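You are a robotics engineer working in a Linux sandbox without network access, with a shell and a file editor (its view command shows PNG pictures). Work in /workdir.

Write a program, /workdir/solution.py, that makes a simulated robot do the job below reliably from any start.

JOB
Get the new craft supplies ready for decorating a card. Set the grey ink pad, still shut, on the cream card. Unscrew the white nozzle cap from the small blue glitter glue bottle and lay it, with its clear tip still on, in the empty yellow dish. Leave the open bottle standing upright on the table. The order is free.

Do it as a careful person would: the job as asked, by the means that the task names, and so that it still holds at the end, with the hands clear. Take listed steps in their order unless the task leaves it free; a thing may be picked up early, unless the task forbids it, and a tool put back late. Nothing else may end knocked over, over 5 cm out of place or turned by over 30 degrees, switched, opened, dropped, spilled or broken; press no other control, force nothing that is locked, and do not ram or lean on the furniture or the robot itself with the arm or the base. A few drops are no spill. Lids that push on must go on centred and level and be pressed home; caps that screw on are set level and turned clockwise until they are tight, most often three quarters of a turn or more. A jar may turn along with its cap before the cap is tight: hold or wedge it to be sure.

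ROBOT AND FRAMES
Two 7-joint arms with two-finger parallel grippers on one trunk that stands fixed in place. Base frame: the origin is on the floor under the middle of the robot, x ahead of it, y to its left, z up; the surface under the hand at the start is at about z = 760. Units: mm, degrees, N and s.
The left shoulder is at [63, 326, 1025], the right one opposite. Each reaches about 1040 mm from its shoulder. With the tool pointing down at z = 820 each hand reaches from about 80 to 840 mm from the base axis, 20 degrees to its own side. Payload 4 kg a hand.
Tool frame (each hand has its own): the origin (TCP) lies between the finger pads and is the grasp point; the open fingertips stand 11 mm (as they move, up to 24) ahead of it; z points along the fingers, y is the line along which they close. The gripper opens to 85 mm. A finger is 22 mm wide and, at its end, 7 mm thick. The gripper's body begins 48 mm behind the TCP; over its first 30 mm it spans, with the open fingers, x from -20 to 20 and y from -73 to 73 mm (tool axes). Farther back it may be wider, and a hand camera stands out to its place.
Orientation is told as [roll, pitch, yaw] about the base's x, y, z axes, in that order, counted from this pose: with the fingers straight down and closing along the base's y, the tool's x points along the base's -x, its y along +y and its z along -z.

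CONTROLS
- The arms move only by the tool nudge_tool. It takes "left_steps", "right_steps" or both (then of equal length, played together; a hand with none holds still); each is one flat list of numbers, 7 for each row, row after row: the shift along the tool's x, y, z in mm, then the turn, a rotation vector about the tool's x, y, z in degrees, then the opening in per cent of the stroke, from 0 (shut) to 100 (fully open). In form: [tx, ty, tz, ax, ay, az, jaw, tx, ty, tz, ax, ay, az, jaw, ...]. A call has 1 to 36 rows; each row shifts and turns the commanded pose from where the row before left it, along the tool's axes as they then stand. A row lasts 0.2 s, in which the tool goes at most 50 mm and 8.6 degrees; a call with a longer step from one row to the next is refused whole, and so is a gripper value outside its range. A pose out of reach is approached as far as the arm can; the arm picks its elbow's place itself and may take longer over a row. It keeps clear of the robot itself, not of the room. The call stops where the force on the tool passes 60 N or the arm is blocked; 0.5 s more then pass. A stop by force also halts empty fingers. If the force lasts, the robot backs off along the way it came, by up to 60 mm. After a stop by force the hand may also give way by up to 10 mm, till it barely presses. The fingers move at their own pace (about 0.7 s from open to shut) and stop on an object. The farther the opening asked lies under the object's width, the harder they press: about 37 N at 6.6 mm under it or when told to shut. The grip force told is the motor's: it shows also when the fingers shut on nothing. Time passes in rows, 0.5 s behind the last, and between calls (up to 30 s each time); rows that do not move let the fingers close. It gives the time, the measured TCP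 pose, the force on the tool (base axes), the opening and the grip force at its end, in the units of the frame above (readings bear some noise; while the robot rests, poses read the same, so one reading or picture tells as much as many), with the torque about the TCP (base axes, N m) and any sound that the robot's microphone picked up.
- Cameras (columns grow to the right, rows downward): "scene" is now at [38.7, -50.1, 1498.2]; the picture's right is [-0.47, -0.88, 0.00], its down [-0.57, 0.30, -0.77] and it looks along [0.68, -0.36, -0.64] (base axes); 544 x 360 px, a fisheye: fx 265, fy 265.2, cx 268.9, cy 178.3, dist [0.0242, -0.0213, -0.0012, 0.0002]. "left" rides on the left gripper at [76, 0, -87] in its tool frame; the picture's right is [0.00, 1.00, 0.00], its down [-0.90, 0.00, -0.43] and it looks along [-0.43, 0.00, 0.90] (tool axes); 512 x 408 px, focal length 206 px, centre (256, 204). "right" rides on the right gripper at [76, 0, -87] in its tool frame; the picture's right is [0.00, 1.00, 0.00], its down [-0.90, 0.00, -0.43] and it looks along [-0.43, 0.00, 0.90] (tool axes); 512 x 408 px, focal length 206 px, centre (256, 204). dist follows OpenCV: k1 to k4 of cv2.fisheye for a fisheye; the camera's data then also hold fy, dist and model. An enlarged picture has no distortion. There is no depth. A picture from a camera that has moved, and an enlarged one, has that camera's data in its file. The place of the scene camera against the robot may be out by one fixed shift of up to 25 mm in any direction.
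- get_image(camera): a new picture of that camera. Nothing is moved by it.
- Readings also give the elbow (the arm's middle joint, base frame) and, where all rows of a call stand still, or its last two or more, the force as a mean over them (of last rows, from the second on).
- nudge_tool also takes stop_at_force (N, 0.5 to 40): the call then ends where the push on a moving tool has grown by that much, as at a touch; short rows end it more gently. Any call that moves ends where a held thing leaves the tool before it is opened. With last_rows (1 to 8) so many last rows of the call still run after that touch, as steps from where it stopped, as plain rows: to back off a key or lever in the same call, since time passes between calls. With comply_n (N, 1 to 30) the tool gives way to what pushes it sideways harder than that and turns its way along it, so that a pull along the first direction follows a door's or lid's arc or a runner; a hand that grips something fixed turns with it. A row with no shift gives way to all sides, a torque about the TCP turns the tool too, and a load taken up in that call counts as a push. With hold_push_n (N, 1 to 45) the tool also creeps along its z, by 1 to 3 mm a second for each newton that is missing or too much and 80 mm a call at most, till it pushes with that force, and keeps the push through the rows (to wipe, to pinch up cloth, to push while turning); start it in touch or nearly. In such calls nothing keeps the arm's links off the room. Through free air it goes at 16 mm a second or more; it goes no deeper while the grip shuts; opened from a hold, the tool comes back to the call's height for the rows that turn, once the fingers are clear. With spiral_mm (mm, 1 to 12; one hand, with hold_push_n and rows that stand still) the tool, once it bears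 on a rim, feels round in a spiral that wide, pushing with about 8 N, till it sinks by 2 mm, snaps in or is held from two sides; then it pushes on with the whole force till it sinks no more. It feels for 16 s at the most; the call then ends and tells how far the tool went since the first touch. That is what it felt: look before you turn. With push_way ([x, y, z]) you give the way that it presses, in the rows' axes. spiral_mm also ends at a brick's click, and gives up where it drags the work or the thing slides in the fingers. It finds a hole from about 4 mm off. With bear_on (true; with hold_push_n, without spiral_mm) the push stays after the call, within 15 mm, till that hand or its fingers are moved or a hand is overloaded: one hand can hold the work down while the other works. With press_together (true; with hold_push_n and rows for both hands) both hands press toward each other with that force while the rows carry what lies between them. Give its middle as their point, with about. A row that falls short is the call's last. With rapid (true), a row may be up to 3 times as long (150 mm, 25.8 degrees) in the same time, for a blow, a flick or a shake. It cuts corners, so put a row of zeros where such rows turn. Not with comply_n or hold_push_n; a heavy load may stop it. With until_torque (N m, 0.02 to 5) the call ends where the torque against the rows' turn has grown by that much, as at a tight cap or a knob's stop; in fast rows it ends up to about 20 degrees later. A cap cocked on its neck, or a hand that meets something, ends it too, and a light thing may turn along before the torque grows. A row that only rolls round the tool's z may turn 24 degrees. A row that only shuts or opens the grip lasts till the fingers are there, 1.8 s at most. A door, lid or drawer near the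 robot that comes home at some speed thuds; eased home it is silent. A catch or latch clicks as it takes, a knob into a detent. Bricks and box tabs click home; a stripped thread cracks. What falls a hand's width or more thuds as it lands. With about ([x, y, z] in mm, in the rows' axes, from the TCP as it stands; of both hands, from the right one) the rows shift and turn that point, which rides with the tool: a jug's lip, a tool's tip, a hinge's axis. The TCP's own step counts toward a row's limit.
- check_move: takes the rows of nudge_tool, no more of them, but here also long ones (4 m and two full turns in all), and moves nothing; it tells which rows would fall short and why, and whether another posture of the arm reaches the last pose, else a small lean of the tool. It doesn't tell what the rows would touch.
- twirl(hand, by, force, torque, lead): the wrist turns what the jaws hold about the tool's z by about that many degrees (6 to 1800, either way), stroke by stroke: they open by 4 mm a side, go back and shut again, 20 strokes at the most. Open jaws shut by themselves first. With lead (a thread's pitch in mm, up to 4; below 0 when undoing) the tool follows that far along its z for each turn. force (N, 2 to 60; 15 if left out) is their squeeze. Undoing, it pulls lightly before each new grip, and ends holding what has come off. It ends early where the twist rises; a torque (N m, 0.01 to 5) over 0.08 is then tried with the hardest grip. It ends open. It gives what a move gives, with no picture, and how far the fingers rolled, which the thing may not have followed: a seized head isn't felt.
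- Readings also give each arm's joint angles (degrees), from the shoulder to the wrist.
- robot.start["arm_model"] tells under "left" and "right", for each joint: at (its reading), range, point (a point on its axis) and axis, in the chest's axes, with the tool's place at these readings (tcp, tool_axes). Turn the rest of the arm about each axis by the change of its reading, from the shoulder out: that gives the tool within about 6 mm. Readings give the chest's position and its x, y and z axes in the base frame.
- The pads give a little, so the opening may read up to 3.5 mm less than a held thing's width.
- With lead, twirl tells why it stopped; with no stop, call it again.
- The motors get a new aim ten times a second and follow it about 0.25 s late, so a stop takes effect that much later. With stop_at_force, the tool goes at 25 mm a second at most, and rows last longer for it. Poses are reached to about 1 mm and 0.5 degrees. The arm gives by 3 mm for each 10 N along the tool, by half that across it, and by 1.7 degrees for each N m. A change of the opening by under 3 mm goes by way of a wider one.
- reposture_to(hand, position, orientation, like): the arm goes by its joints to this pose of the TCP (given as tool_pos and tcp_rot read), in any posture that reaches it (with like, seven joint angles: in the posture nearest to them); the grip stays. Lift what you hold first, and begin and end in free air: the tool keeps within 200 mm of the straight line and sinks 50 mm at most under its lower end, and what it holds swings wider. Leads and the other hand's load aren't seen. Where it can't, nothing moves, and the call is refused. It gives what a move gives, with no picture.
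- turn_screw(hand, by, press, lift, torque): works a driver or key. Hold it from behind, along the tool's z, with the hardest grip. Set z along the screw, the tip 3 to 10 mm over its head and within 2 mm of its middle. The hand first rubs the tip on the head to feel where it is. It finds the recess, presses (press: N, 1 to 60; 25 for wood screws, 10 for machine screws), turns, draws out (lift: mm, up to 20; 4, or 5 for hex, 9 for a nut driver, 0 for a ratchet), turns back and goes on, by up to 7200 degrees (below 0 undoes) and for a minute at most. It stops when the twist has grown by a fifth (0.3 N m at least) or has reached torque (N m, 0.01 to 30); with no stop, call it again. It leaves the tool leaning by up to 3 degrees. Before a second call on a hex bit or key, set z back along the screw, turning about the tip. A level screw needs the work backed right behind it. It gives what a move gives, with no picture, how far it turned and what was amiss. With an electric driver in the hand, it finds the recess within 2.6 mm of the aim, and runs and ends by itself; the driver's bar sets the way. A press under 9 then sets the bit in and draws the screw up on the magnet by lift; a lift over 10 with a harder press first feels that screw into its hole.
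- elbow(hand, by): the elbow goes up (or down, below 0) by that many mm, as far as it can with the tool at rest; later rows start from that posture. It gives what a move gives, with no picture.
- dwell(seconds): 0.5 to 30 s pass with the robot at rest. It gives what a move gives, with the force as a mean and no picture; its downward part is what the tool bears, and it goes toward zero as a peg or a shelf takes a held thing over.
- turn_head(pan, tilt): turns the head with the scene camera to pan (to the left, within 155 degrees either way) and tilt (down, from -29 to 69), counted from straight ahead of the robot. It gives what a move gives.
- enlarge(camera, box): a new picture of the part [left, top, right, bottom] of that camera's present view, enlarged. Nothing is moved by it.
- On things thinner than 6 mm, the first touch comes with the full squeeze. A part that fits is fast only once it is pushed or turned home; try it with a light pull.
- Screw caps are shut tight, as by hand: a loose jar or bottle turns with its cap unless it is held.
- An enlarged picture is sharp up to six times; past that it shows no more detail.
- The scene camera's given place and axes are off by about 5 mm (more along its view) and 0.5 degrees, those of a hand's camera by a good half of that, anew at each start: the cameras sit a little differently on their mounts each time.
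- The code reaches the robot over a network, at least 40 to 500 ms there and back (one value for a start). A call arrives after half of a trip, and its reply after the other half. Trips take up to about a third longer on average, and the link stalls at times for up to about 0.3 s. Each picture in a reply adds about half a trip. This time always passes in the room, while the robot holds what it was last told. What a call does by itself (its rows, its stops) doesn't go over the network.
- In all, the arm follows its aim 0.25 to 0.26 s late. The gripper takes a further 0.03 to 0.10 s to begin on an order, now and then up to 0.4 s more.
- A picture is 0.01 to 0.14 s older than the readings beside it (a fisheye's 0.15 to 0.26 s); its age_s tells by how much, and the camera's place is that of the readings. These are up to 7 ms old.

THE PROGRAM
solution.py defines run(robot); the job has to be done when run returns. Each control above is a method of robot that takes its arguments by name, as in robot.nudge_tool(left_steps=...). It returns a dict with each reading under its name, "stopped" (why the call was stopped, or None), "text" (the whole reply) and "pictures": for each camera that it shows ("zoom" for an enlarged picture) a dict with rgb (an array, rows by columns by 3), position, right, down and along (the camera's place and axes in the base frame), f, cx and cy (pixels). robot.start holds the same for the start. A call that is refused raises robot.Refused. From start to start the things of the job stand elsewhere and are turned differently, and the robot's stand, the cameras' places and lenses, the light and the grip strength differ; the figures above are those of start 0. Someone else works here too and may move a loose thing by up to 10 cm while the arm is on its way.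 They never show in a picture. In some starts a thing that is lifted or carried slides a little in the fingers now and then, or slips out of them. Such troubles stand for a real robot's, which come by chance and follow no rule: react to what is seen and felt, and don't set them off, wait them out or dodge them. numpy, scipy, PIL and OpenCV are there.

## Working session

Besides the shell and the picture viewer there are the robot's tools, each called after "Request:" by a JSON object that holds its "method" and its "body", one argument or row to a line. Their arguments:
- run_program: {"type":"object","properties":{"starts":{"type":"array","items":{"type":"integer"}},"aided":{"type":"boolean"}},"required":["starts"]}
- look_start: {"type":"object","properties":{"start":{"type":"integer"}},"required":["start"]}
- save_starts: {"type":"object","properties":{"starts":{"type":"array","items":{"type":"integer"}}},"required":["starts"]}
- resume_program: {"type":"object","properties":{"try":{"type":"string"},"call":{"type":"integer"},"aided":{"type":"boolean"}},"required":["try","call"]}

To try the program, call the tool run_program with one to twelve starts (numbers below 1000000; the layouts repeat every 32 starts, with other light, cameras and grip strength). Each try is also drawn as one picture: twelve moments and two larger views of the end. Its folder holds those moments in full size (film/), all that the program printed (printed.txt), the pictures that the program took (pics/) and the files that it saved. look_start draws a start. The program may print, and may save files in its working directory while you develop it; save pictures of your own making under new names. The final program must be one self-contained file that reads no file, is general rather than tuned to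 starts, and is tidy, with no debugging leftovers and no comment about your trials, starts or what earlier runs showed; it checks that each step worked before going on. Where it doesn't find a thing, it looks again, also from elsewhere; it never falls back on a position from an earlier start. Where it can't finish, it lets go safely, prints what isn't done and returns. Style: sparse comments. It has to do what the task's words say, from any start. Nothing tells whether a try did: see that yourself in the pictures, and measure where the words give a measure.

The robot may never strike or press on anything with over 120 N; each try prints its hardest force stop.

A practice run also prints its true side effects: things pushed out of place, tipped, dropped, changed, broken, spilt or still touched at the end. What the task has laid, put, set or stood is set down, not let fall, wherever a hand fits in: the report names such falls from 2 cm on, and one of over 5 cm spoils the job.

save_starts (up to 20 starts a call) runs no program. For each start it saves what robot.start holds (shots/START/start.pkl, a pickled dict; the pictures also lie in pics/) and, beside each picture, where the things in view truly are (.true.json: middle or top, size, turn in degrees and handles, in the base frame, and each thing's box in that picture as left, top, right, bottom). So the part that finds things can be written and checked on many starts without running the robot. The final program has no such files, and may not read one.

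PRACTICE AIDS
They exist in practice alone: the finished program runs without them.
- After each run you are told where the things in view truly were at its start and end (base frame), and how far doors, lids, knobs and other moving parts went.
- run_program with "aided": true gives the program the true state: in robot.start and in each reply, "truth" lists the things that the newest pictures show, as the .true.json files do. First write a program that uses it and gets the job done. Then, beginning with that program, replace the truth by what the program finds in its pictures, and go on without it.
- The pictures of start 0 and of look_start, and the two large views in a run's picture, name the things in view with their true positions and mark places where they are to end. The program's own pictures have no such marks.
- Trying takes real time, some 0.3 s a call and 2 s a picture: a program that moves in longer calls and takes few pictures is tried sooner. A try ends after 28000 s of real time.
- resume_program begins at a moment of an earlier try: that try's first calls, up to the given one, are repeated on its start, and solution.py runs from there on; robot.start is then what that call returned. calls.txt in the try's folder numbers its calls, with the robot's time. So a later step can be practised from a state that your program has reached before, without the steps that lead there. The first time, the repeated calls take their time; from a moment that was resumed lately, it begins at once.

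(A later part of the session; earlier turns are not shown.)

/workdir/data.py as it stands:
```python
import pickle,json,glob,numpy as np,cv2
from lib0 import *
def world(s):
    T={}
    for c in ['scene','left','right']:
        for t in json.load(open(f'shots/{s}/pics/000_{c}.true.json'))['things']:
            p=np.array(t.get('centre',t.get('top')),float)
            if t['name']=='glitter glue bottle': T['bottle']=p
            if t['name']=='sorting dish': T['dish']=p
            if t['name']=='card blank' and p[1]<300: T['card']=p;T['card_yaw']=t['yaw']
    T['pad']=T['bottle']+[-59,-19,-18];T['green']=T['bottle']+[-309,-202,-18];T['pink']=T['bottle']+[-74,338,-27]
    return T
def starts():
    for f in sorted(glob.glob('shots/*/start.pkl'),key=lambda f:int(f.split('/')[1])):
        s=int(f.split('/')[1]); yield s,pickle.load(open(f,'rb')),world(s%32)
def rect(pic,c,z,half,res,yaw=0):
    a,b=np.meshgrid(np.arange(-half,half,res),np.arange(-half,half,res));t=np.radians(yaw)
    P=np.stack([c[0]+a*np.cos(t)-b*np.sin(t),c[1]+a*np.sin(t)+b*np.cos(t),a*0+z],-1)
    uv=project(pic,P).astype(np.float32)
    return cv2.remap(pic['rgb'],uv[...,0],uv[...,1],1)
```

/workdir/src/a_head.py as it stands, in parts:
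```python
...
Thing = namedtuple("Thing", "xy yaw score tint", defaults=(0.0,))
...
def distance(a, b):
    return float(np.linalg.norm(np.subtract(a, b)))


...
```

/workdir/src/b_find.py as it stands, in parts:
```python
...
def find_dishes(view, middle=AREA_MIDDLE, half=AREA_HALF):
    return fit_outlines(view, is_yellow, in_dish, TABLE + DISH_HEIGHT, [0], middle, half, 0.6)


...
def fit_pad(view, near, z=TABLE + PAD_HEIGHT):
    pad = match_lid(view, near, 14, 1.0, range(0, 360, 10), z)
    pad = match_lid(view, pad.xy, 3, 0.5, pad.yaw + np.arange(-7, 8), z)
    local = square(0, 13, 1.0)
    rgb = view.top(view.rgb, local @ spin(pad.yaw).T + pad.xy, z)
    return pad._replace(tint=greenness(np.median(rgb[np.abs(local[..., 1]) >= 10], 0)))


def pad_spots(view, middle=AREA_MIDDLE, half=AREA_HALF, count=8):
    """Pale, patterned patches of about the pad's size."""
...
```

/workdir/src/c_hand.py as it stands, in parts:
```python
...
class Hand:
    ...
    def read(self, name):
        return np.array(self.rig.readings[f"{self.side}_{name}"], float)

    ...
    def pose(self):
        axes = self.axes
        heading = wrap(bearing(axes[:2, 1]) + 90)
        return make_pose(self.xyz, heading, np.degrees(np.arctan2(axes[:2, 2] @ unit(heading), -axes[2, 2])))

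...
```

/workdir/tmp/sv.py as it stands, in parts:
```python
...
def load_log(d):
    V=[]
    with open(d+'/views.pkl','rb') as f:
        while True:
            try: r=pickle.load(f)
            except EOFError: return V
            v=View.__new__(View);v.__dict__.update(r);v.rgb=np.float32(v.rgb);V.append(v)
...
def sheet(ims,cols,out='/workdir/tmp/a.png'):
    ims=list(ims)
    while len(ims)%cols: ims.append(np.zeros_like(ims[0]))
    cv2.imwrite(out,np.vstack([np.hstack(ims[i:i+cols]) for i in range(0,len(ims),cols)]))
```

```bash
cd /workdir && cat src/e_job.py tmp/dev.py tmp/sv.py build.sh
```

```text
# ---------------------------------------------------------------- the job

LOOKOUTS = [make_pose((450, 270, 1010)), make_pose((430, -70, 1010)), make_pose((610, -70, 1010), 0, 22),
            make_pose((520, 100, 1010), 0, 10), make_pose((610, 250, 1010), 0, 22)]
MORE_LOOKOUTS = [make_pose((x, y, 930), 0, lean) for x, y, lean in
                 ((700, 160, 25), (680, -60, 30), (540, -120, 10), (540, 60, 0), (400, -120, 0), (380, 80, 0),
                  (380, 280, 0), (540, 300, 0))]
LEFT_WAIT, RIGHT_WAIT = make_pose((520, 330, 1010)), make_pose((640, -350, 1030), 10, 65)
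POSTURES = {"left": [-10, 20, -30, 95, 10, 70, -25], "right": [-10, 25, -15, 125, 0, -35, 5]}
TRAVEL_HEIGHT = TABLE + 180

# What the left hand holds: its width between the fingers, its radius, and its foot as seen from the TCP.
Load = namedtuple("Load", "width radius foot")


def recheck_pad(view, pad):
    found = fit_pad(view, pad.xy)
    if found.score < 0.55 or found.tint > GREEN or distance(found.xy, pad.xy) > 12 or abs(wrap(found.yaw - pad.yaw)) > 15:
        raise Setback("the ink pad is not where it was")
    return found


def recheck_bottle(view, xy, capped=True):
    state = 0 if capped else 1
    found = fit_bottle(view, xy)[state]
    fits = fit_bottle(view, found.xy, 0.5, 3)
    if fits[state].score < max(0.3, fits[1 - state].score) or distance(found.xy, xy) > 12:
        raise Setback(f"no {'capped' if capped else 'open'} bottle stands where it was")
    return fits[state].xy


def recheck_flat(view, thing, finder):
    found = [t for t in finder(view, thing.xy, 220) if distance(t.xy, thing.xy) < 130 and t.tint > PINK]
    return max(found, key=lambda t: t.score, default=None)


class Job:
    def __init__(self, robot):
        rig = Rig(robot)
        self.left, self.right = Hand(rig, "left"), Hand(rig, "right")
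        self.ready = set()
        self.scene = self.load = None
        self.cap_off = False

    # ---- looking and standing back

    def get_ready(self):
        for hand, pose in ((self.right, RIGHT_WAIT), (self.left, LOOKOUTS[0])):
            if hand.side not in self.ready:
                try:
                    hand.take_posture(pose, POSTURES[hand.side])
                except Setback:
                    hand.go(shifted(hand.pose, (20, np.sign(pose[1]) * 60), up=20))
                    raise
                self.ready.add(hand.side)

    def survey(self):
        self.scene = scene = Scene()
        self.look_from(LOOKOUTS)
        if not (scene.pad and scene.card and scene.dish and scene.bottle):
            self.look_from(MORE_LOOKOUTS)
        if scene.card and not scene.pad_on_card() and scene.cards[-1].tint > scene.card.tint + PINK:
            self.look_from([make_pose((*card.xy - (50, 0), TRAVEL_HEIGHT - 30), 0, 15) for card in scene.cards])
        return scene

    def look_from(self, poses):
        for pose in poses:
            if in_reach("left", pose):
                self.travel(pose)
                self.scene.add(self.left.look())
        self.scene.identify()

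    def travel(self, pose):
        start = self.left.pose
        self.left.go(*(shifted(p, up=max(TRAVEL_HEIGHT - p[2], 0)) for p in (start, pose)), pose)

    def stand_back(self):
        """Leaves both hands empty and clear, with nothing let fall."""
        if self.load and self.left.holds(self.load.width):
            self.put_aside()
        self.load = None
        if self.left.xyz[2] < TRAVEL_HEIGHT - 40:
            self.left.grip(max(self.left.opening, self.left.width + 14 * (self.left.opening < self.left.width - 2)))
            self.left.feel(shifted(self.left.pose, back=15), 10)
            self.left.nudge(self.left.rows([shifted(self.left.pose, back=90)], 30))
        if "right" in self.ready and distance(self.right.xyz, RIGHT_WAIT[:3]) > 20:
            self.left.go(shifted(self.left.pose, 100 * unit(self.right.pose[3] + 90), up=20), LEFT_WAIT)
            self.release_bottle()
            self.park_right()
        self.left.grip(STROKE)

    def put_aside(self):
        left, load = self.left, self.load
        obstacles = self.scene.obstacles()
        spots = sorted(square(left.xyz[:2] + load.foot[:2], 160, 20).reshape(-1, 2),
                       key=lambda spot: distance(spot, left.xyz[:2]))
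        poses = (self.rest_pose(spot) for spot in spots if not lookup(obstacles, square(spot, 40, 8)).any())
        pose = next((pose for pose in poses if in_reach("left", shifted(pose, up=CARRY_HEIGHT))), None)
        if pose is not None and distance(self.right.xyz, RIGHT_WAIT[:3]) < 20:
            self.carry(pose, obstacles)
        self.set_down(self.rest_pose(left.xyz[:2] + load.foot[:2]))

    # ---- carrying with the left hand

    def take(self, width, radius, foot):
        self.left.grip(width - 12)
        if not self.left.holds(width):
            raise Setback(f"the fingers closed to {self.left.width:.0f} mm, not to {width:.0f}")
        self.load = Load(width, radius, foot - self.left.xyz)

    def check_load(self):
        if not self.left.holds(self.load.width):
            raise Setback("the thing has slipped out of the fingers")

    def rest_pose(self, xy, base=TABLE):
        """Where the left hand is when its load stands at xy."""
        return make_pose(np.append(xy, base) - self.load.foot, *self.left.pose[3:])

    def carry(self, rest, obstacles):
        start, goal = self.left.pose, shifted(rest, up=CARRY_HEIGHT)
        rim = [self.load.foot + (*self.load.radius * unit(angle), 0) for angle in range(0, 360, 20)]
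        points = np.vstack([underside(round(self.load.width), *np.rint(goal[3:])), rim])
        via, z = plan_route(obstacles, start, goal, points)
        self.left.go(*(make_pose((*xy, z), *goal[3:]) for xy in (start[:2], via, goal[:2])), pace=20)
        self.check_load()

    def deliver(self, target, finder, rest_at, obstacles):
        """Carries the load to a card or dish, following it if it has been moved, and sets it down."""
        ahead = unit(self.left.pose[3])
        for _ in range(4):
            for back in (50, 150, -60):
                lookout = shifted(rest_at(target), -back * ahead)
                if in_reach("left", shifted(lookout, up=CARRY_HEIGHT)):
                    self.carry(lookout, obstacles)
                    found = recheck_flat(self.left.look(), target, finder)
                    if found:
                        break
            else:
                break
            target = found
            self.carry(rest_at(target), obstacles)
            found = recheck_flat(self.left.look(), target, finder)
            if found and distance(found.xy, target.xy) < 15:
                return self.set_down(rest_at(target))
        raise Setback("the place to set it down is not where it was")

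    def set_down(self, rest):
        self.left.feel(shifted(rest, up=-8), 3, pace=3)
        self.left.grip(self.load.width + 16)
        self.load = None
        self.left.go(shifted(self.left.pose, back=80), pace=20)
        self.left.grip(STROKE)

    # ---- the ink pad

    def move_pad(self):
        scene, left = self.scene, self.left
        pad, obstacles = scene.pad, scene.obstacles(without=scene.pad)
        turn, width, lean = plan_pad_grasp(scene, obstacles)

        def grasp(back=0.0):
            return shifted(grasp_pose(pad.xy, width, wrap(pad.yaw + turn), lean), back=back)

        left.grip(width + 20)
        self.travel(grasp(back=80))
        pad = recheck_pad(left.look(), pad)
        left.go(grasp(back=45), pace=15)
        left.creep(grasp())
        pad = recheck_pad(left.look(), pad)
        left.creep(grasp())
        self.take(width, 26, np.append(pad.xy, TABLE))

        def rest_at(card):
            return self.rest_pose(plan_spot_on_card(obstacles, card, self.rest_pose, width))

        self.deliver(scene.card, find_cards, rest_at, obstacles)

    # ---- the bottle and its cap

    def open_bottle(self):
        scene, left, right = self.scene, self.left, self.right
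        xy = scene.bottle.xy
        heading, spot = plan_hold(scene, scene.obstacles(without=scene.bottle))
        self.travel(LEFT_WAIT)
        for away in (150, 60):
            right.go(hold_pose(xy, heading, away))
            xy = recheck_bottle(right.look(), xy)
        right.grip(52)
        right.go(hold_pose(xy, heading, 40), pace=10)
        xy = self.take_bottle(xy, heading)
        if distance(spot, scene.bottle.xy) > 1:
            right.go(shifted(right.pose, up=3), shifted(hold_pose(spot, heading), up=3), pace=10)
            right.feel(shifted(right.pose, up=-10), 3, pace=2)
            right.grip(52)
            xy = self.take_bottle(spot, heading)
        xy = self.unscrew(xy, heading)
        left.go(shifted(left.pose, SIDESTEP * unit(heading + 90)), pace=5, stop_at_force=5)
        self.release_bottle()
        self.park_right()
        scene.bottle = scene.bottle._replace(xy=xy)
        self.lay_cap()

    def take_bottle(self, xy, heading):
        right = self.right
        right.creep(hold_pose(xy, heading))
        xy = recheck_bottle(right.look(), xy)
        right.creep(hold_pose(xy, heading))
        right.grip(BOTTLE_WIDTH - 14)
        if not right.holds(BOTTLE_WIDTH):
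            raise Setback("the right hand has no hold of the bottle")
        return xy

    def unscrew(self, xy, heading):
        """Turns the cap a quarter at a time, until a light pull lifts it off."""
        left = self.left
        left.grip(40)
        above = cap_pose(xy, heading, up=45)
        left.go(shifted(above, 110 * unit(heading + 110), up=50), shifted(above, 30 * unit(heading + 110)), above)
        xy = recheck_bottle(left.look(), xy)
        left.grip(32)
        left.go(cap_pose(xy, heading - 45, up=40))
        rise = THREAD_PITCH / 4
        for stroke in range(10):
            up = min(stroke, 4) * rise
            left.creep(cap_pose(xy, heading - 45, up))
            left.grip(CAP_WIDTH - 12)
            if not (left.holds(CAP_WIDTH) and self.right.holds(BOTTLE_WIDTH)):
                raise Setback("the hands have no hold of the cap and the bottle")
            if left.nudge([left.row(up=rise / 10, turn=9)] * 10):
                raise Setback("the hand met something while it turned the cap")
            if self.pull_cap():
                self.cap_off = True
                self.load = Load(CAP_WIDTH, 10, np.array([0, 0, -1.5 - fingertip(CAP_WIDTH)]))
                self.check_load()
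                return xy
            left.grip(32)
            left.go(cap_pose(xy, heading - 45, up + rise))
        raise Setback("the cap does not come off")

    def pull_cap(self):
        """Lifts the cap in short steps, and gives way again if the thread still holds it."""
        left, step = self.left, 3.0
        still = [left.row()] * 4
        left.nudge(still)
        rest = left.read("ft_force")[2]
        for count in range(1, 7):
            left.nudge([left.row(up=step)] + still)
            if rest - left.read("ft_force")[2] > 3:
                left.nudge([left.row(up=-step)] * count)
                return False
        return True

    def release_bottle(self):
        right = self.right
        if right.xyz[2] < TABLE + 60:
            if right.opening < BOTTLE_WIDTH:
                right.feel(shifted(right.pose, up=-8), 3, pace=2)
            right.grip(52)
            right.go(shifted(right.pose, -60 * unit(right.pose[3]), up=60), pace=15)

    def park_right(self):
        right = self.right
        pose = right.pose
        right.go(shifted(pose, -80 * unit(pose[3] + 30), up=max(TRAVEL_HEIGHT + 20 - pose[2], 0)), RIGHT_WAIT)
        right.grip(STROKE)

    def lay_cap(self):
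        scene, left = self.scene, self.left
        self.check_load()
        left.go(make_pose(left.xyz, -20))
        self.deliver(scene.dish, find_dishes, lambda dish: self.rest_pose(dish.xy, TABLE + DISH_FLOOR),
                     scene.obstacles())
        self.cap_laid = True

    # ---- what is left

    def open_steps(self):
        """What is not done, each with the step that would do it, if its things have been found."""
        scene, steps = self.scene, {}
        if not scene.pad_on_card():
            steps["the grey ink pad is not on the cream card"] = scene.pad and scene.card and self.move_pad
        if not self.cap_off:
            steps["the cap is not off the bottle"] = scene.bottle and scene.dish and self.open_bottle
        return steps


def run(robot):
    job, tries = Job(robot), Counter()
    missing = ["the table was not looked over"]
    for _ in range(14):
        try:
            job.get_ready()
            job.stand_back()
            job.survey()
            missing = job.open_steps()
            name = next((name for name, step in missing.items() if step and tries[name] < 5), None)
            if name is None:
                break
            tries[name] += 1
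            missing[name]()
        except Setback as why:
            print(f"Setback: {why}.")
    print("Not done: " + "; ".join(missing) + "." if missing else "Done.")


# ---- development log
import pickle, inspect, traceback
_LOG = open("dev.txt", "w")
_call, _look, _survey = Rig.call, Hand.look, Job.survey
_STATE = dict(n=0, views=[], truth={})
_KEEP = ("ink pad", "ink pad lid", "card blank", "glitter glue bottle", "sorting dish", "nozzle cap")
def _f(a): return ",".join("%.1f" % x for x in np.ravel(a))
def _logged(self, control, **k):
    where = ">".join(f.function for f in inspect.stack()[1:6][::-1] if not f.function.startswith(("_", "<", "nudge", "run", "go", "call")))
    reply = _call(self, control, **k)
    _STATE["n"] += 1
    side = k.get("camera") or k.get("hand") or ("left" if "left_steps" in k else "right")
    r = self.readings
    text = f"{_STATE['n']} {where} {side[0]}"
    if control != "get_image":
        text += f" t{r['time']} p {_f(r[side + '_tool_pos'])} r {_f(r[side + '_tcp_rot'])} F {_f(r[side + '_ft_force'])} T {r[side + '_wrist_torque'][2]} w {r[side + '_width']}"
        if "unscrew" in where: text += f" | R {_f(r['right_tool_pos'])} F {_f(r['right_ft_force'])}"
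        if reply.get("stopped"): text += " STOP " + reply["stopped"][8:75].replace("the force on the tool changed by as much as was", "touch")
        text += "".join(" SOUND " + l for l in reply["text"].split("\n") if "sound" in l.lower() or "heard" in l.lower())
    for t in reply.get("truth", []):
        if t["name"] in _KEEP or "tip" in t["name"]:
            c = np.array(t.get("centre", t.get("top")), float)
            old = _STATE["truth"].setdefault(t["name"], [])
            if not any(np.linalg.norm(c - o) < 3 for o in old):
                old.append(c)
                text += f" [{t['name']} {c.astype(int).tolist()} y{t.get('yaw')} t{t.get('tilt')}]"
    _STATE["last"] = reply.get("truth")
    print(text, file=_LOG, flush=True)
    return reply
def _looked(self):
    v = _look(self)
    where = ">".join(f.function for f in inspect.stack()[1:3][::-1])
    with open("views.pkl", "ab") as f:
        pickle.dump(v.__dict__ | dict(rgb=np.uint8(v.rgb), n=_STATE["n"], where=where, truth=_STATE["last"], pose=self.pose), f)
    return v
def _surveyed(self):
    s = _survey(self)
    text = "SCENE " + " ".join(f"{k}={t and (_f(t.xy), round(float(t.yaw)), round(float(t.score), 2), round(float(t.tint), 3))}" for k in ("pad", "card", "dish", "bottle", "cap") for t in [getattr(s, k, None)]) + f" capped={s.capped} views={len(s.views)}"
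    print(text, file=_LOG, flush=True)
    return s
def _setback(self, *a):
    Exception.__init__(self, *a)
    print("SETBACK", *a, file=_LOG, flush=True)
Rig.call, Hand.look, Job.survey, Setback.__init__ = _logged, _looked, _surveyed, _setback
import sys;sys.path.insert(0,'/workdir')
from data import *
import glob,os,json,time
exec(''.join(open(f).read() for f in sorted(glob.glob('/workdir/src/[a-d]_*.py'))))
np.set_printoptions(precision=1,suppress=True,linewidth=200)
def load_views(d):
    V=[]
    for r in pickle.load(open(d+'/views.pkl','rb')):
        v=View.__new__(View);v.__dict__.update(r);v.rgb=np.float32(v.rgb);V.append(v)
    return V
RUNS=sorted(glob.glob('/workdir/runs/010_*'),key=lambda d:int(d.split('start')[1]))
def num(d): return int(d.split('start')[1])
def load_log(d):
    V=[]
    with open(d+'/views.pkl','rb') as f:
        while True:
            try: r=pickle.load(f)
            except EOFError: return V
            v=View.__new__(View);v.__dict__.update(r);v.rgb=np.float32(v.rgb);V.append(v)
def crop(v,P,half,size=256):
    u=v.pixels(np.array(P,float));h=half*v.f/((np.array(P)-v.eye)@v.axes[2])
    g=np.linspace(-h,h,size);x,y=np.meshgrid(g+u[0],g+u[1])
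    return np.uint8(np.clip(cv2.remap(v.rgb,np.float32(x),np.float32(y),cv2.INTER_CUBIC),0,255))[...,::-1]
def sheet(ims,cols,out='/workdir/tmp/a.png'):
    ims=list(ims)
    while len(ims)%cols: ims.append(np.zeros_like(ims[0]))
    cv2.imwrite(out,np.vstack([np.hstack(ims[i:i+cols]) for i in range(0,len(ims),cols)]))
#!/bin/sh
cd /workdir && cat src/[a-e]_*.py "$@" > solution.py && python -c "import ast;ast.parse(open('solution.py').read())" && wc -l solution.py
```

```bash
cd /workdir && for s in 5 6; do echo == $s; grep -nE "SCENE|SETBACK|\[|STOP" runs/012_start$s/dev.txt | cut -c1-260; done; ls runs/012_start5
```

```text
== 5
1:1 get_ready>take_posture r t8.5 p 640.1,-349.4,1030.0 r 0.3,65.0,-169.8 F 0.2,0.4,-0.7 T 0.03 w 85.5 [ink pad [680, 33, 769] y-108.0 t0] [card blank [572, -62, 760] y-82.0 t0] [glitter glue bottle [739, 52, 787] y-32.0 t0] [sorting dish [391, -46, 764] y114.
6:6 survey>look_from>travel l t24.4 p 429.8,-71.3,1008.6 r -0.1,-0.1,180.0 F 0.3,0.6,0.0 T 0.0 w 85.4 [ink pad lid [430, -150, 777] y-90.0 t0] [sorting dish [391, -46, 770] y114.0 t0] [ink pad [430, -150, 769] y-90.0 t0]
8:8 survey>look_from>travel l t27.9 p 613.0,-69.2,1009.4 r 0.1,21.7,-179.9 F 0.8,0.2,-0.4 T 0.0 w 85.4 [nozzle cap [739, 52, 819] y-32.0 t0] [ink pad lid [680, 33, 777] y-108.0 t0]
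9:9 survey>look_from>look l [tip cap [739, 52, 827] y-32.0 t0]
14:SCENE pad=('681.1,33.4', 252, 1.66, -0.002) card=('572.0,-62.0', 96, 4.35, -0.0) dish=('393.0,-43.0', 0, 2.06, 0.094) bottle=('740.3,51.9', 0, 1.3, 0.0) cap=None capped=True views=5
24:23 move_pad>deliver>carry l t51.0 p 522.2,-40.3,818.0 r -0.3,12.2,161.6 F 0.7,0.3,0.7 T 0.0 w 41.8 [ink pad [525, -41, 801] y-109.0 t1] [ink pad lid [525, -41, 809] y-109.0 t1]
26:25 move_pad>deliver>carry l t53.3 p 567.2,-54.7,816.3 r 0.2,12.0,161.7 F 1.2,0.1,-0.1 T -0.02 w 41.8 [ink pad [570, -56, 799] y-109.0 t0] [ink pad lid [570, -56, 808] y-109.0 t0]
28:27 move_pad>deliver>set_down>feel l t56.9 p 569.4,-56.9,786.6 r 0.2,12.0,161.6 F -1.0,-0.1,0.1 T 0.05 w 41.8 STOP in row 13 (left hand): the force on the tool changed by as much as  [ink pad [572, -58, 770] y-109.0 t0] [ink pad lid [572, -58, 778] y-109.0 t
60:59 survey>look_from>travel l t110.1 p 541.1,300.2,929.4 r -0.1,-0.2,179.8 F 0.4,-0.3,0.0 T 0.0 w 84.8 [card blank [665, 390, 760] y-94.0 t0]
62:SCENE pad=None card=('572.0,-62.0', 96, 7.46, 0.0) dish=('393.0,-44.0', 0, 6.26, 0.097) bottle=('740.2,52.1', 0, 2.68, 0.0) cap=None capped=True views=13
76:74 open_bottle r t132.8 p 687.6,53.0,789.0 r 1.1,70.3,-178.9 F -0.4,0.0,0.1 T 0.0 w 24.1 [glitter glue bottle [701, 53, 791] y-31.0 t1] [nozzle cap [701, 54, 822] y-31.0 t1] [tip cap [701, 54, 830] y-31.0 t1]
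77:75 open_bottle>feel r t134.3 p 687.7,51.4,786.0 r -1.2,70.3,178.9 F -0.2,-0.3,0.3 T 0.02 w 24.1 STOP in row 4 (right hand): the force on the tool changed by as much as  [glitter glue bottle [702, 52, 788] y-31.0 t0] [nozzle cap [701, 52, 819] y-31.0 t0] [ti
111:109 open_bottle>unscrew>pull_cap l t185.1 p 702.2,52.4,838.5 r 0.2,0.0,-135.0 F 1.6,1.9,-5.4 T -0.02 w 18.5 | R 689.1,52.4,791.1 F -1.0,-2.3,4.5 [tip cap [702, 52, 834] y-120.0 t0] [nozzle cap [702, 52, 825] y-120.0 t0]
121:119 open_bottle>unscrew>pull_cap l t200.8 p 700.9,52.9,844.7 r 0.2,-0.2,-135.3 F -0.5,-0.7,0.1 T 0.02 w 18.2 | R 688.6,52.4,786.8 F 0.8,-0.1,-0.1 [tip cap [701, 53, 839] y-30.0 t1] [nozzle cap [701, 53, 830] y-30.0 t1]
122:120 open_bottle>unscrew>pull_cap l t202.4 p 700.8,52.7,847.5 r 0.2,-0.2,-135.3 F -0.2,0.6,0.7 T -0.01 w 18.2 | R 688.6,52.4,786.8 F 0.4,-0.2,-0.3 [nozzle cap [701, 53, 833] y-30.0 t1]
123:121 open_bottle>unscrew>pull_cap l t204.2 p 700.9,52.9,850.3 r 0.2,-0.2,-135.3 F -0.8,0.1,0.1 T 0.01 w 18.2 | R 688.6,52.4,786.8 F 0.2,0.7,0.4 [tip cap [701, 53, 844] y-30.0 t1] [nozzle cap [701, 53, 836] y-30.0 t1]
124:122 open_bottle>unscrew>pull_cap l t205.8 p 700.9,53.1,853.2 r 0.2,-0.2,-135.3 F -1.2,0.2,-0.3 T -0.02 w 18.2 | R 688.6,52.4,786.8 F 0.5,0.3,-0.2 [tip cap [701, 53, 847] y-30.0 t1] [nozzle cap [701, 53, 839] y-30.0 t1]
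125:123 open_bottle l t208.8 p 699.5,113.2,854.1 r 0.3,-0.2,-135.3 F -0.3,-0.7,0.6 T 0.05 w 18.2 [tip cap [700, 113, 848] y-30.0 t1] [nozzle cap [700, 113, 840] y-30.0 t1]
126:124 open_bottle>release_bottle>feel r t210.1 p 688.7,52.4,786.8 r 0.1,70.1,-179.9 F -0.5,-0.4,0.9 T -0.02 w 24.0 STOP in row 4 (right hand): the force on the tool changed by as much as 
132:130 lay_cap>deliver>carry l t227.1 p 346.0,-26.6,824.5 r 0.0,0.0,160.0 F 0.4,0.4,1.3 T 0.0 w 18.2 [tip cap [346, -27, 818] y-94.0 t0] [nozzle cap [346, -27, 810] y-94.0 t0]
134:132 lay_cap>deliver>carry l t229.0 p 391.4,-46.9,820.8 r 0.1,-0.1,160.1 F 0.2,-0.2,-0.5 T 0.01 w 18.2 [tip cap [392, -47, 815] y-94.0 t1] [nozzle cap [392, -47, 807] y-94.0 t1]
136:134 lay_cap>deliver>set_down>feel l t232.4 p 390.8,-45.2,789.7 r 0.0,-0.1,160.0 F -0.3,0.6,0.6 T 0.0 w 18.2 STOP in row 13 (left hand): the force on the tool changed by as much as  [tip cap [391, -45, 784] y-94.0 t1] [nozzle cap [391, -45, 776] y-94.0 t1]
170:SCENE pad=None card=('572.0,-62.0', 96, 7.1, 0.0) dish=('392.0,-44.0', 0, 5.51, 0.091) bottle=('703.4,52.7', 0, 3.18, 0.0) cap=None capped=False views=13
== 6
1:1 get_ready>take_posture r t8.8 p 639.9,-350.5,1029.9 r -0.1,65.0,-170.2 F -0.7,0.1,0.2 T 0.01 w 85.4 [ink pad [680, -17, 769] y-108.0 t0] [card blank [550, -102, 760] y-110.0 t0] [glitter glue bottle [739, 2, 787] y-32.0 t0] [sorting dish [412, -2, 764] y-1
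6:6 survey>look_from>travel l t25.8 p 430.2,-70.3,1011.3 r 0.1,-0.1,179.9 F 0.5,-0.6,0.0 T 0.01 w 85.2 [sorting dish [412, -2, 770] y-174.0 t0] [ink pad lid [430, -200, 777] y-90.0 t0] [ink pad [430, -200, 769] y-90.0 t0]
8:8 survey>look_from>travel l t30.1 p 612.8,-69.9,1010.2 r -0.2,22.1,-179.9 F -0.5,-0.1,0.7 T 0.0 w 85.2 [ink pad lid [680, -17, 777] y-108.0 t0]
9:9 survey>look_from>look l [nozzle cap [739, 2, 819] y-32.0 t0]
14:SCENE pad=('680.4,-19.4', 252, 3.38, -0.023) card=('550.0,-105.0', 72, 4.12, 0.003) dish=('412.0,-4.0', 0, 1.49, 0.068) bottle=('739.6,-0.5', 0, 2.36, 0.0) cap=None capped=True views=5
16:15 move_pad>travel l t46.0 p 661.6,-15.4,862.3 r 0.4,11.9,162.3 F -0.3,0.8,1.2 T 0.0 w 62.4 [tip cap [739, 2, 827] y-32.0 t0]
24:23 move_pad>deliver>carry l t59.0 p 499.5,-88.8,818.3 r 0.3,11.8,161.8 F 1.3,0.0,-0.5 T -0.03 w 42.1 [ink pad [503, -90, 801] y-109.0 t1] [ink pad lid [503, -90, 810] y-109.0 t1]
26:25 move_pad>deliver>carry l t62.0 p 549.2,-103.8,817.7 r -0.3,11.7,161.6 F -0.7,-0.2,-0.4 T -0.03 w 42.1 [ink pad [553, -105, 801] y-109.0 t0] [ink pad lid [553, -105, 809] y-109.0 t0]
28:27 move_pad>deliver>set_down>feel l t66.5 p 549.7,-103.3,786.9 r 0.4,11.7,161.8 F -0.3,-0.9,1.3 T 0.01 w 42.1 STOP in row 13 (left hand): the force on the tool changed by as much as  [ink pad [553, -104, 770] y-109.0 t1] [ink pad lid [553, -104, 778] y-109.
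46:SCENE pad=('553.5,-106.1', 252, 1.72, -0.024) card=('550.0,-104.0', 72, 4.04, 0.002) dish=('412.0,-4.0', 0, 2.09, 0.051) bottle=('739.8,-0.8', 0, 2.38, 0.0) cap=None capped=True views=5
47:45 open_bottle>travel l t103.7 p 519.8,328.9,1010.2 r 0.1,0.2,-179.8 F 0.1,-0.9,0.4 T 0.02 w 85.2 [card blank [665, 340, 760] y-94.0 t0]
60:58 open_bottle r t124.2 p 687.3,37.1,789.3 r 0.4,70.3,-170.0 F 0.5,-0.7,-0.2 T -0.03 w 24.3 [glitter glue bottle [700, 39, 791] y-33.0 t1] [nozzle cap [700, 39, 822] y-33.0 t1] [tip cap [700, 39, 830] y-33.0 t1]
61:59 open_bottle>feel r t126.2 p 688.3,36.9,786.2 r 0.4,70.3,-170.0 F 0.6,-0.4,0.3 T 0.03 w 24.3 STOP in row 5 (right hand): the force on the tool changed by as much as  [glitter glue bottle [701, 39, 788] y-33.0 t1] [nozzle cap [701, 39, 819] y-33.0 t1] [tip
97:95 open_bottle>unscrew>pull_cap l t191.0 p 701.6,38.7,839.0 r 0.2,0.1,-124.8 F 2.3,2.0,-5.5 T 0.0 w 17.9 | R 689.7,36.2,791.1 F -2.1,-2.5,5.9 [tip cap [702, 38, 834] y-124.0 t0] [nozzle cap [702, 38, 825] y-124.0 t0]
115:113 open_bottle>unscrew>pull_cap l t224.5 p 701.2,37.6,839.1 r -0.2,0.1,-124.9 F 1.2,2.3,-0.7 T -0.03 w 18.1 | R 689.0,35.0,786.7 F -1.3,-2.4,-0.4 [nozzle cap [700, 36, 826] y56.0 t0]
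116:114 open_bottle>unscrew>pull_cap l t226.4 p 700.2,37.0,842.1 r -0.2,-0.1,-125.2 F 0.2,-0.5,0.3 T 0.0 w 18.1 | R 689.1,36.0,786.6 F 0.2,-0.5,-0.5 [tip cap [700, 36, 837] y56.0 t0] [nozzle cap [700, 36, 829] y56.0 t0]
117:115 open_bottle>unscrew>pull_cap l t228.3 p 700.1,37.1,844.9 r -0.1,-0.1,-125.2 F 0.4,0.2,0.1 T -0.02 w 18.1 | R 689.1,36.0,786.6 F 0.3,-0.6,0.4 [tip cap [699, 36, 840] y56.0 t0] [nozzle cap [699, 36, 832] y56.0 t0]
118:116 open_bottle>unscrew>pull_cap l t230.2 p 700.1,37.2,848.2 r -0.1,-0.1,-125.2 F -0.2,0.6,0.2 T 0.04 w 18.1 | R 689.1,36.0,786.6 F -0.5,0.2,-0.7 [tip cap [700, 36, 843] y56.0 t0] [nozzle cap [700, 36, 835] y56.0 t0]
119:117 open_bottle>unscrew>pull_cap l t232.2 p 700.2,37.3,851.0 r -0.1,-0.1,-125.2 F 0.1,-0.5,0.1 T -0.02 w 18.1 | R 689.1,36.0,786.6 F 0.5,0.3,0.2 [tip cap [699, 36, 846] y56.0 t0] [nozzle cap [699, 36, 838] y56.0 t0]
120:118 open_bottle>unscrew>pull_cap l t234.1 p 699.9,37.3,853.8 r -0.2,-0.1,-125.2 F -0.1,-0.5,0.0 T -0.02 w 18.1 | R 689.1,36.0,786.6 F 0.5,0.1,0.5 [tip cap [699, 36, 849] y56.0 t0] [nozzle cap [699, 36, 841] y56.0 t0]
121:119 open_bottle l t237.3 p 690.1,95.0,854.9 r -0.1,-0.1,-125.2 F 0.3,0.3,0.2 T 0.01 w 18.1 [tip cap [690, 94, 850] y56.0 t0] [nozzle cap [690, 94, 842] y56.0 t0]
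122:120 open_bottle>release_bottle>feel r t238.9 p 689.1,36.1,786.6 r 0.4,70.3,-169.5 F 0.7,-0.6,0.5 T 0.02 w 24.0 STOP in row 3 (right hand): the force on the tool changed by as much as 
128:126 lay_cap>deliver>carry l t255.8 p 364.1,15.7,825.6 r 0.0,0.2,160.2 F -0.4,0.1,0.4 T -0.02 w 18.1 [tip cap [363, 16, 821] y-19.0 t0] [nozzle cap [363, 16, 813] y-19.0 t0]
130:128 lay_cap>deliver>carry l t258.5 p 413.3,-4.7,819.4 r 0.0,0.0,160.2 F -0.6,0.6,0.3 T 0.02 w 18.1 [tip cap [412, -4, 815] y-19.0 t0] [nozzle cap [412, -4, 806] y-19.0 t0]
132:130 lay_cap>deliver>carry l t261.1 p 364.0,13.0,820.8 r 0.0,0.1,160.2 F -0.7,-0.1,0.6 T -0.02 w 18.1 [tip cap [363, 13, 816] y-19.0 t0] [nozzle cap [363, 13, 808] y-19.0 t0]
135:133 open_bottle>lay_cap>deliver>look l [nozzle cap [410, -3, 808] y-19.0 t0]
144:SETBACK the place to set it down is not where it was
145:142 stand_back>put_aside>carry l t277.9 p 411.5,115.1,817.5 r 0.1,0.1,160.2 F -0.5,0.5,0.8 T 0.03 w 18.1 [tip cap [410, 116, 813] y-19.0 t0] [nozzle cap [410, 116, 804] y-19.0 t0]
146:143 stand_back>put_aside>set_down>feel l t281.4 p 412.6,115.9,784.6 r 0.0,0.1,160.2 F -0.2,-0.3,0.1 T 0.0 w 18.1 STOP in row 13 (left hand): the force on the tool changed by as much as  [tip cap [411, 116, 780] y-19.0 t0] [nozzle cap [411, 116, 772] y-19.0
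164:SCENE pad=('552.3,-106.5', 251, 2.61, -0.024) card=('550.0,-104.0', 72, 4.05, 0.001) dish=('412.0,-4.0', 0, 2.07, 0.05) bottle=('703.6,35.1', 0, 1.96, 0.0) cap=None capped=False views=5
calls.txt
dev.txt
film
film.png
pics
printed.txt
solution.py
views.pkl
```

```bash
cd /workdir && cat > tmp/t7.py <<'E'
exec(open('/workdir/tmp/sv.py').read())
V=load_log('runs/012_start6')
ims=[]
for v in V:
    if 'deliver' in v.where and v.n>100:
        d=Thing(np.array([412.,-4]),0,1)
        print(v.n,v.pose,[(t.xy,round(float(t.score),2),round(float(t.tint),3)) for t in find_dishes(v,d.xy,220)])
        ims.append(np.uint8(v.rgb)[...,::-1])
ims=ims[:2]
V=load_log('runs/012_start5')
for v in V[9:24]:
    print(v.n,v.where,v.pose, [(np.round(x),round(float(fit_pad(v,x).score),2)) for x in pad_spots(v) if distance(x,(572,-58))<40], round(float(fit_pad(v,np.array([572,-58.])).score),2))
    if v.n in (35,37) or len(ims)<4 and 'look_from' in v.where and distance(v.pose[:2],(560,-60))<130: ims.append(np.uint8(v.rgb)[...,::-1])
sheet(ims[:4],2)
E
python tmp/t7.py
```

```text
127 [364.1  15.7 825.6 -19.8   0.2] [(array([412.,  -4.]), 0.96, 0.07)]
129 [413.3  -4.7 819.4 -19.8   0. ] []
131 [364.   13.  820.8 -19.8   0.1] [(array([412.,  -4.]), 0.96, 0.071)]
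133 [410.7  -3.8 820.2 -19.7   0. ] []
135 [365.4  13.7 822.4 -19.8   0.2] [(array([412.,  -4.]), 0.96, 0.07)]
137 [412.6  -4.1 820.2 -19.7   0. ] []
139 [364.2  12.4 821.5 -19.8   0.2] [(array([412.,  -4.]), 0.96, 0.07)]
141 [411.2  -4.7 821.1 -19.7   0. ] []
36 survey>look_from [ 447.6  268.1 1011.1    0.2   -0. ] [(array([568., -52.]), 0.37), (array([594., -38.]), 0.33), (array([542., -66.]), 0.33)] 0.33
38 survey>look_from [ 431.4  -69.7 1009.     0.1    0.2] [] 0.86
40 survey>look_from [ 609.2  -70.3 1008.6   -0.1   21.8] [] 0.82
42 survey>look_from [ 517.9   97.7 1010.     0.2   10.2] [] 0.87
44 survey>look_from [ 612.8  252.7 1010.4   -0.1   22. ] [] 0.86
46 survey>look_from [699.6 158.2 930.   -0.1  25. ] [] 0.32
48 survey>look_from [679.1 -59.7 931.8  -0.1  29.9] [] 0.87
50 survey>look_from [ 541.8 -117.8  927.1    0.1   10.2] [(array([578., -30.]), 0.45)] 0.85
52 survey>look_from [540.7  59.  933.   -0.2  -0.2] [] 0.81
54 survey>look_from [ 399.1 -119.9  929.5   -0.1   -0.1] [(array([546., -82.]), 0.31)] 0.0
56 survey>look_from [379.   80.6 929.2   0.4   0.2] [] 0.13
58 survey>look_from [380.5 277.5 930.4  -0.2  -0.1] [] 0.0
60 survey>look_from [541.1 300.2 929.4  -0.2  -0.2] [] 0.0
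63 run>open_bottle [577.1  51.1 937.8  -0.1  70. ] [] 0.44
65 run>open_bottle [666.1  51.9 846.8  -0.1  70. ] [] 0.0
```

View /workdir/tmp/a.png

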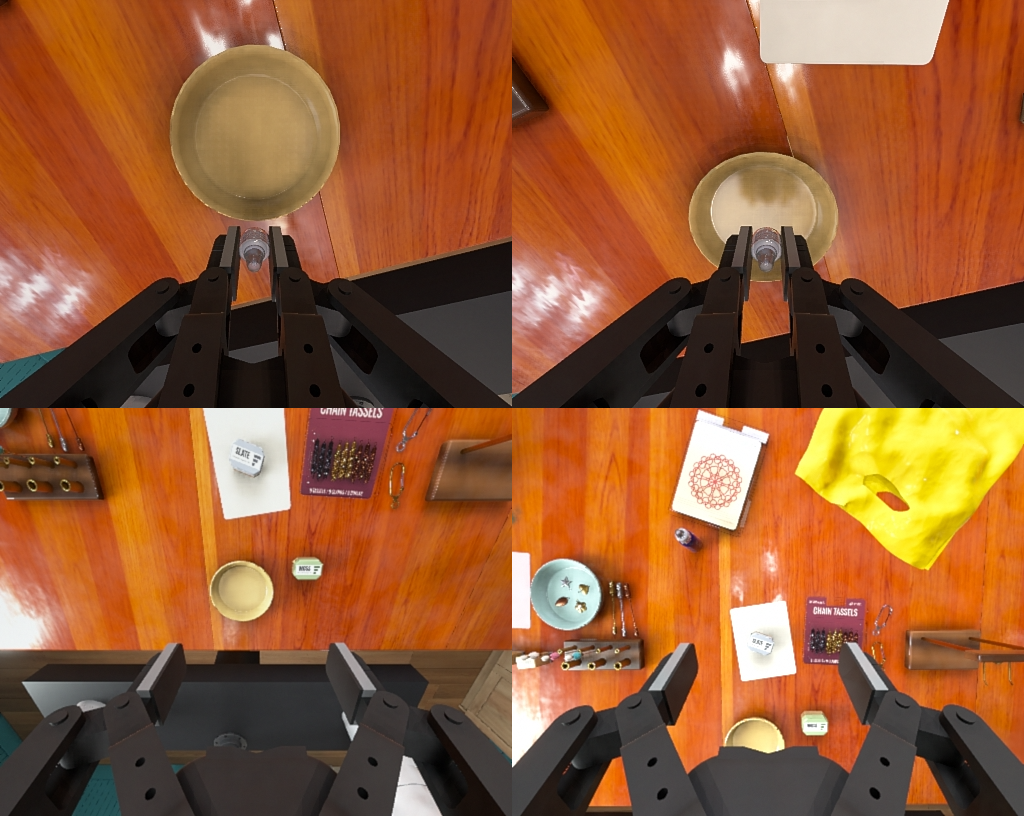

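```bash
cd /workdir && cat > tmp/t7.py <<'E'
exec(open('/workdir/tmp/sv.py').read())
V=load_log('runs/012_start5')
for v in V[10:13]:
    t=time.time();S=pad_spots(v,count=40);t1=time.time()
    print(v.n,len(S),[i for i,x in enumerate(S) if distance(x,(572,-58))<16],[tuple(int(a) for a in x) for x in S[:12]])
    fit_pad(v,S[0]);print(t1-t,time.time()-t1)
E
python tmp/t7.py; cat tmp/t4.py | head -40
```

```text
38 30 [18, 25] [(280, 366), (282, 394), (332, 368), (200, 388), (366, 350), (202, 364), (428, -140), (308, 380), (204, 340), (524, -102), (178, 400), (518, -60)]
0.046668052673339844 0.0380401611328125
40 40 [] [(640, 214), (444, 354), (640, 338), (616, 340), (664, 336), (688, 334), (854, -40), (468, 352), (672, 312), (794, -20), (774, 4), (890, -52)]
0.035741567611694336 0.03710174560546875
42 40 [] [(342, 490), (370, 490), (396, 490), (422, 490), (634, 218), (448, 490), (528, -92), (662, 214), (626, -64), (620, -24), (684, 224), (582, -14)]
0.03597521781921387 0.03688669204711914
exec(open('/workdir/tmp/sv.py').read())
np.set_printoptions(precision=0)
for d in RUNS[-2:]:
    print(num(d),*[camera_shift(View({**json.load(open(f[:-3]+'json')),**CAMERA_MOUNT,'rgb':cv2.imread(f)[...,::-1]})) for f in sorted(glob.glob(d+'/pics/*_left.png'))])
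def name(W,xy):
    k=min((k for k in W if k!='card_yaw'),key=lambda k:distance(W[k][:2],xy));e=distance(W[k][:2],xy)
    return (k,e) if e<25 else ('?%d,%d'%tuple(np.round((xy-W['bottle'][:2])/30)*30),0)
ST={}
t0=time.time()
for d in RUNS:
    W=world(num(d))
    for v in load_views(d):
        for c,q,col in find_cards(v,least=.5):
            k,e=name(W,c.xy);ST.setdefault('card:'+k,[]).append((c.score,q,e,greenness(col),col.max(),(col[0]-col[2])/col[1]))
        for c,q in find_dishes(v,least=.3):
            k,e=name(W,c.xy);ST.setdefault('dish:'+k,[]).append((c.score,q,e))
        for sp in pad_spots(v):
            p,lid,lab=fit_pad(v,sp);k,e=name(W,p.xy)
            if p.score>.45: ST.setdefault('pad:'+k,[]).append((p.score,e,greenness(lid),greenness(lid/lab*200)))
        for sp in bottle_spots(v):
            a,b=fit_bottle(v,sp);k,e=name(W,a.xy)
            ST.setdefault('bottle:'+k,[]).append((a.score,b.score,e))
print(time.time()-t0)
for k in sorted(ST):
    a=np.array(ST[k]);print(k,len(a),' | '.join('%.2f %.2f %.2f'%tuple(np.percentile(c,[0,50,100])) for c in a.T))
```

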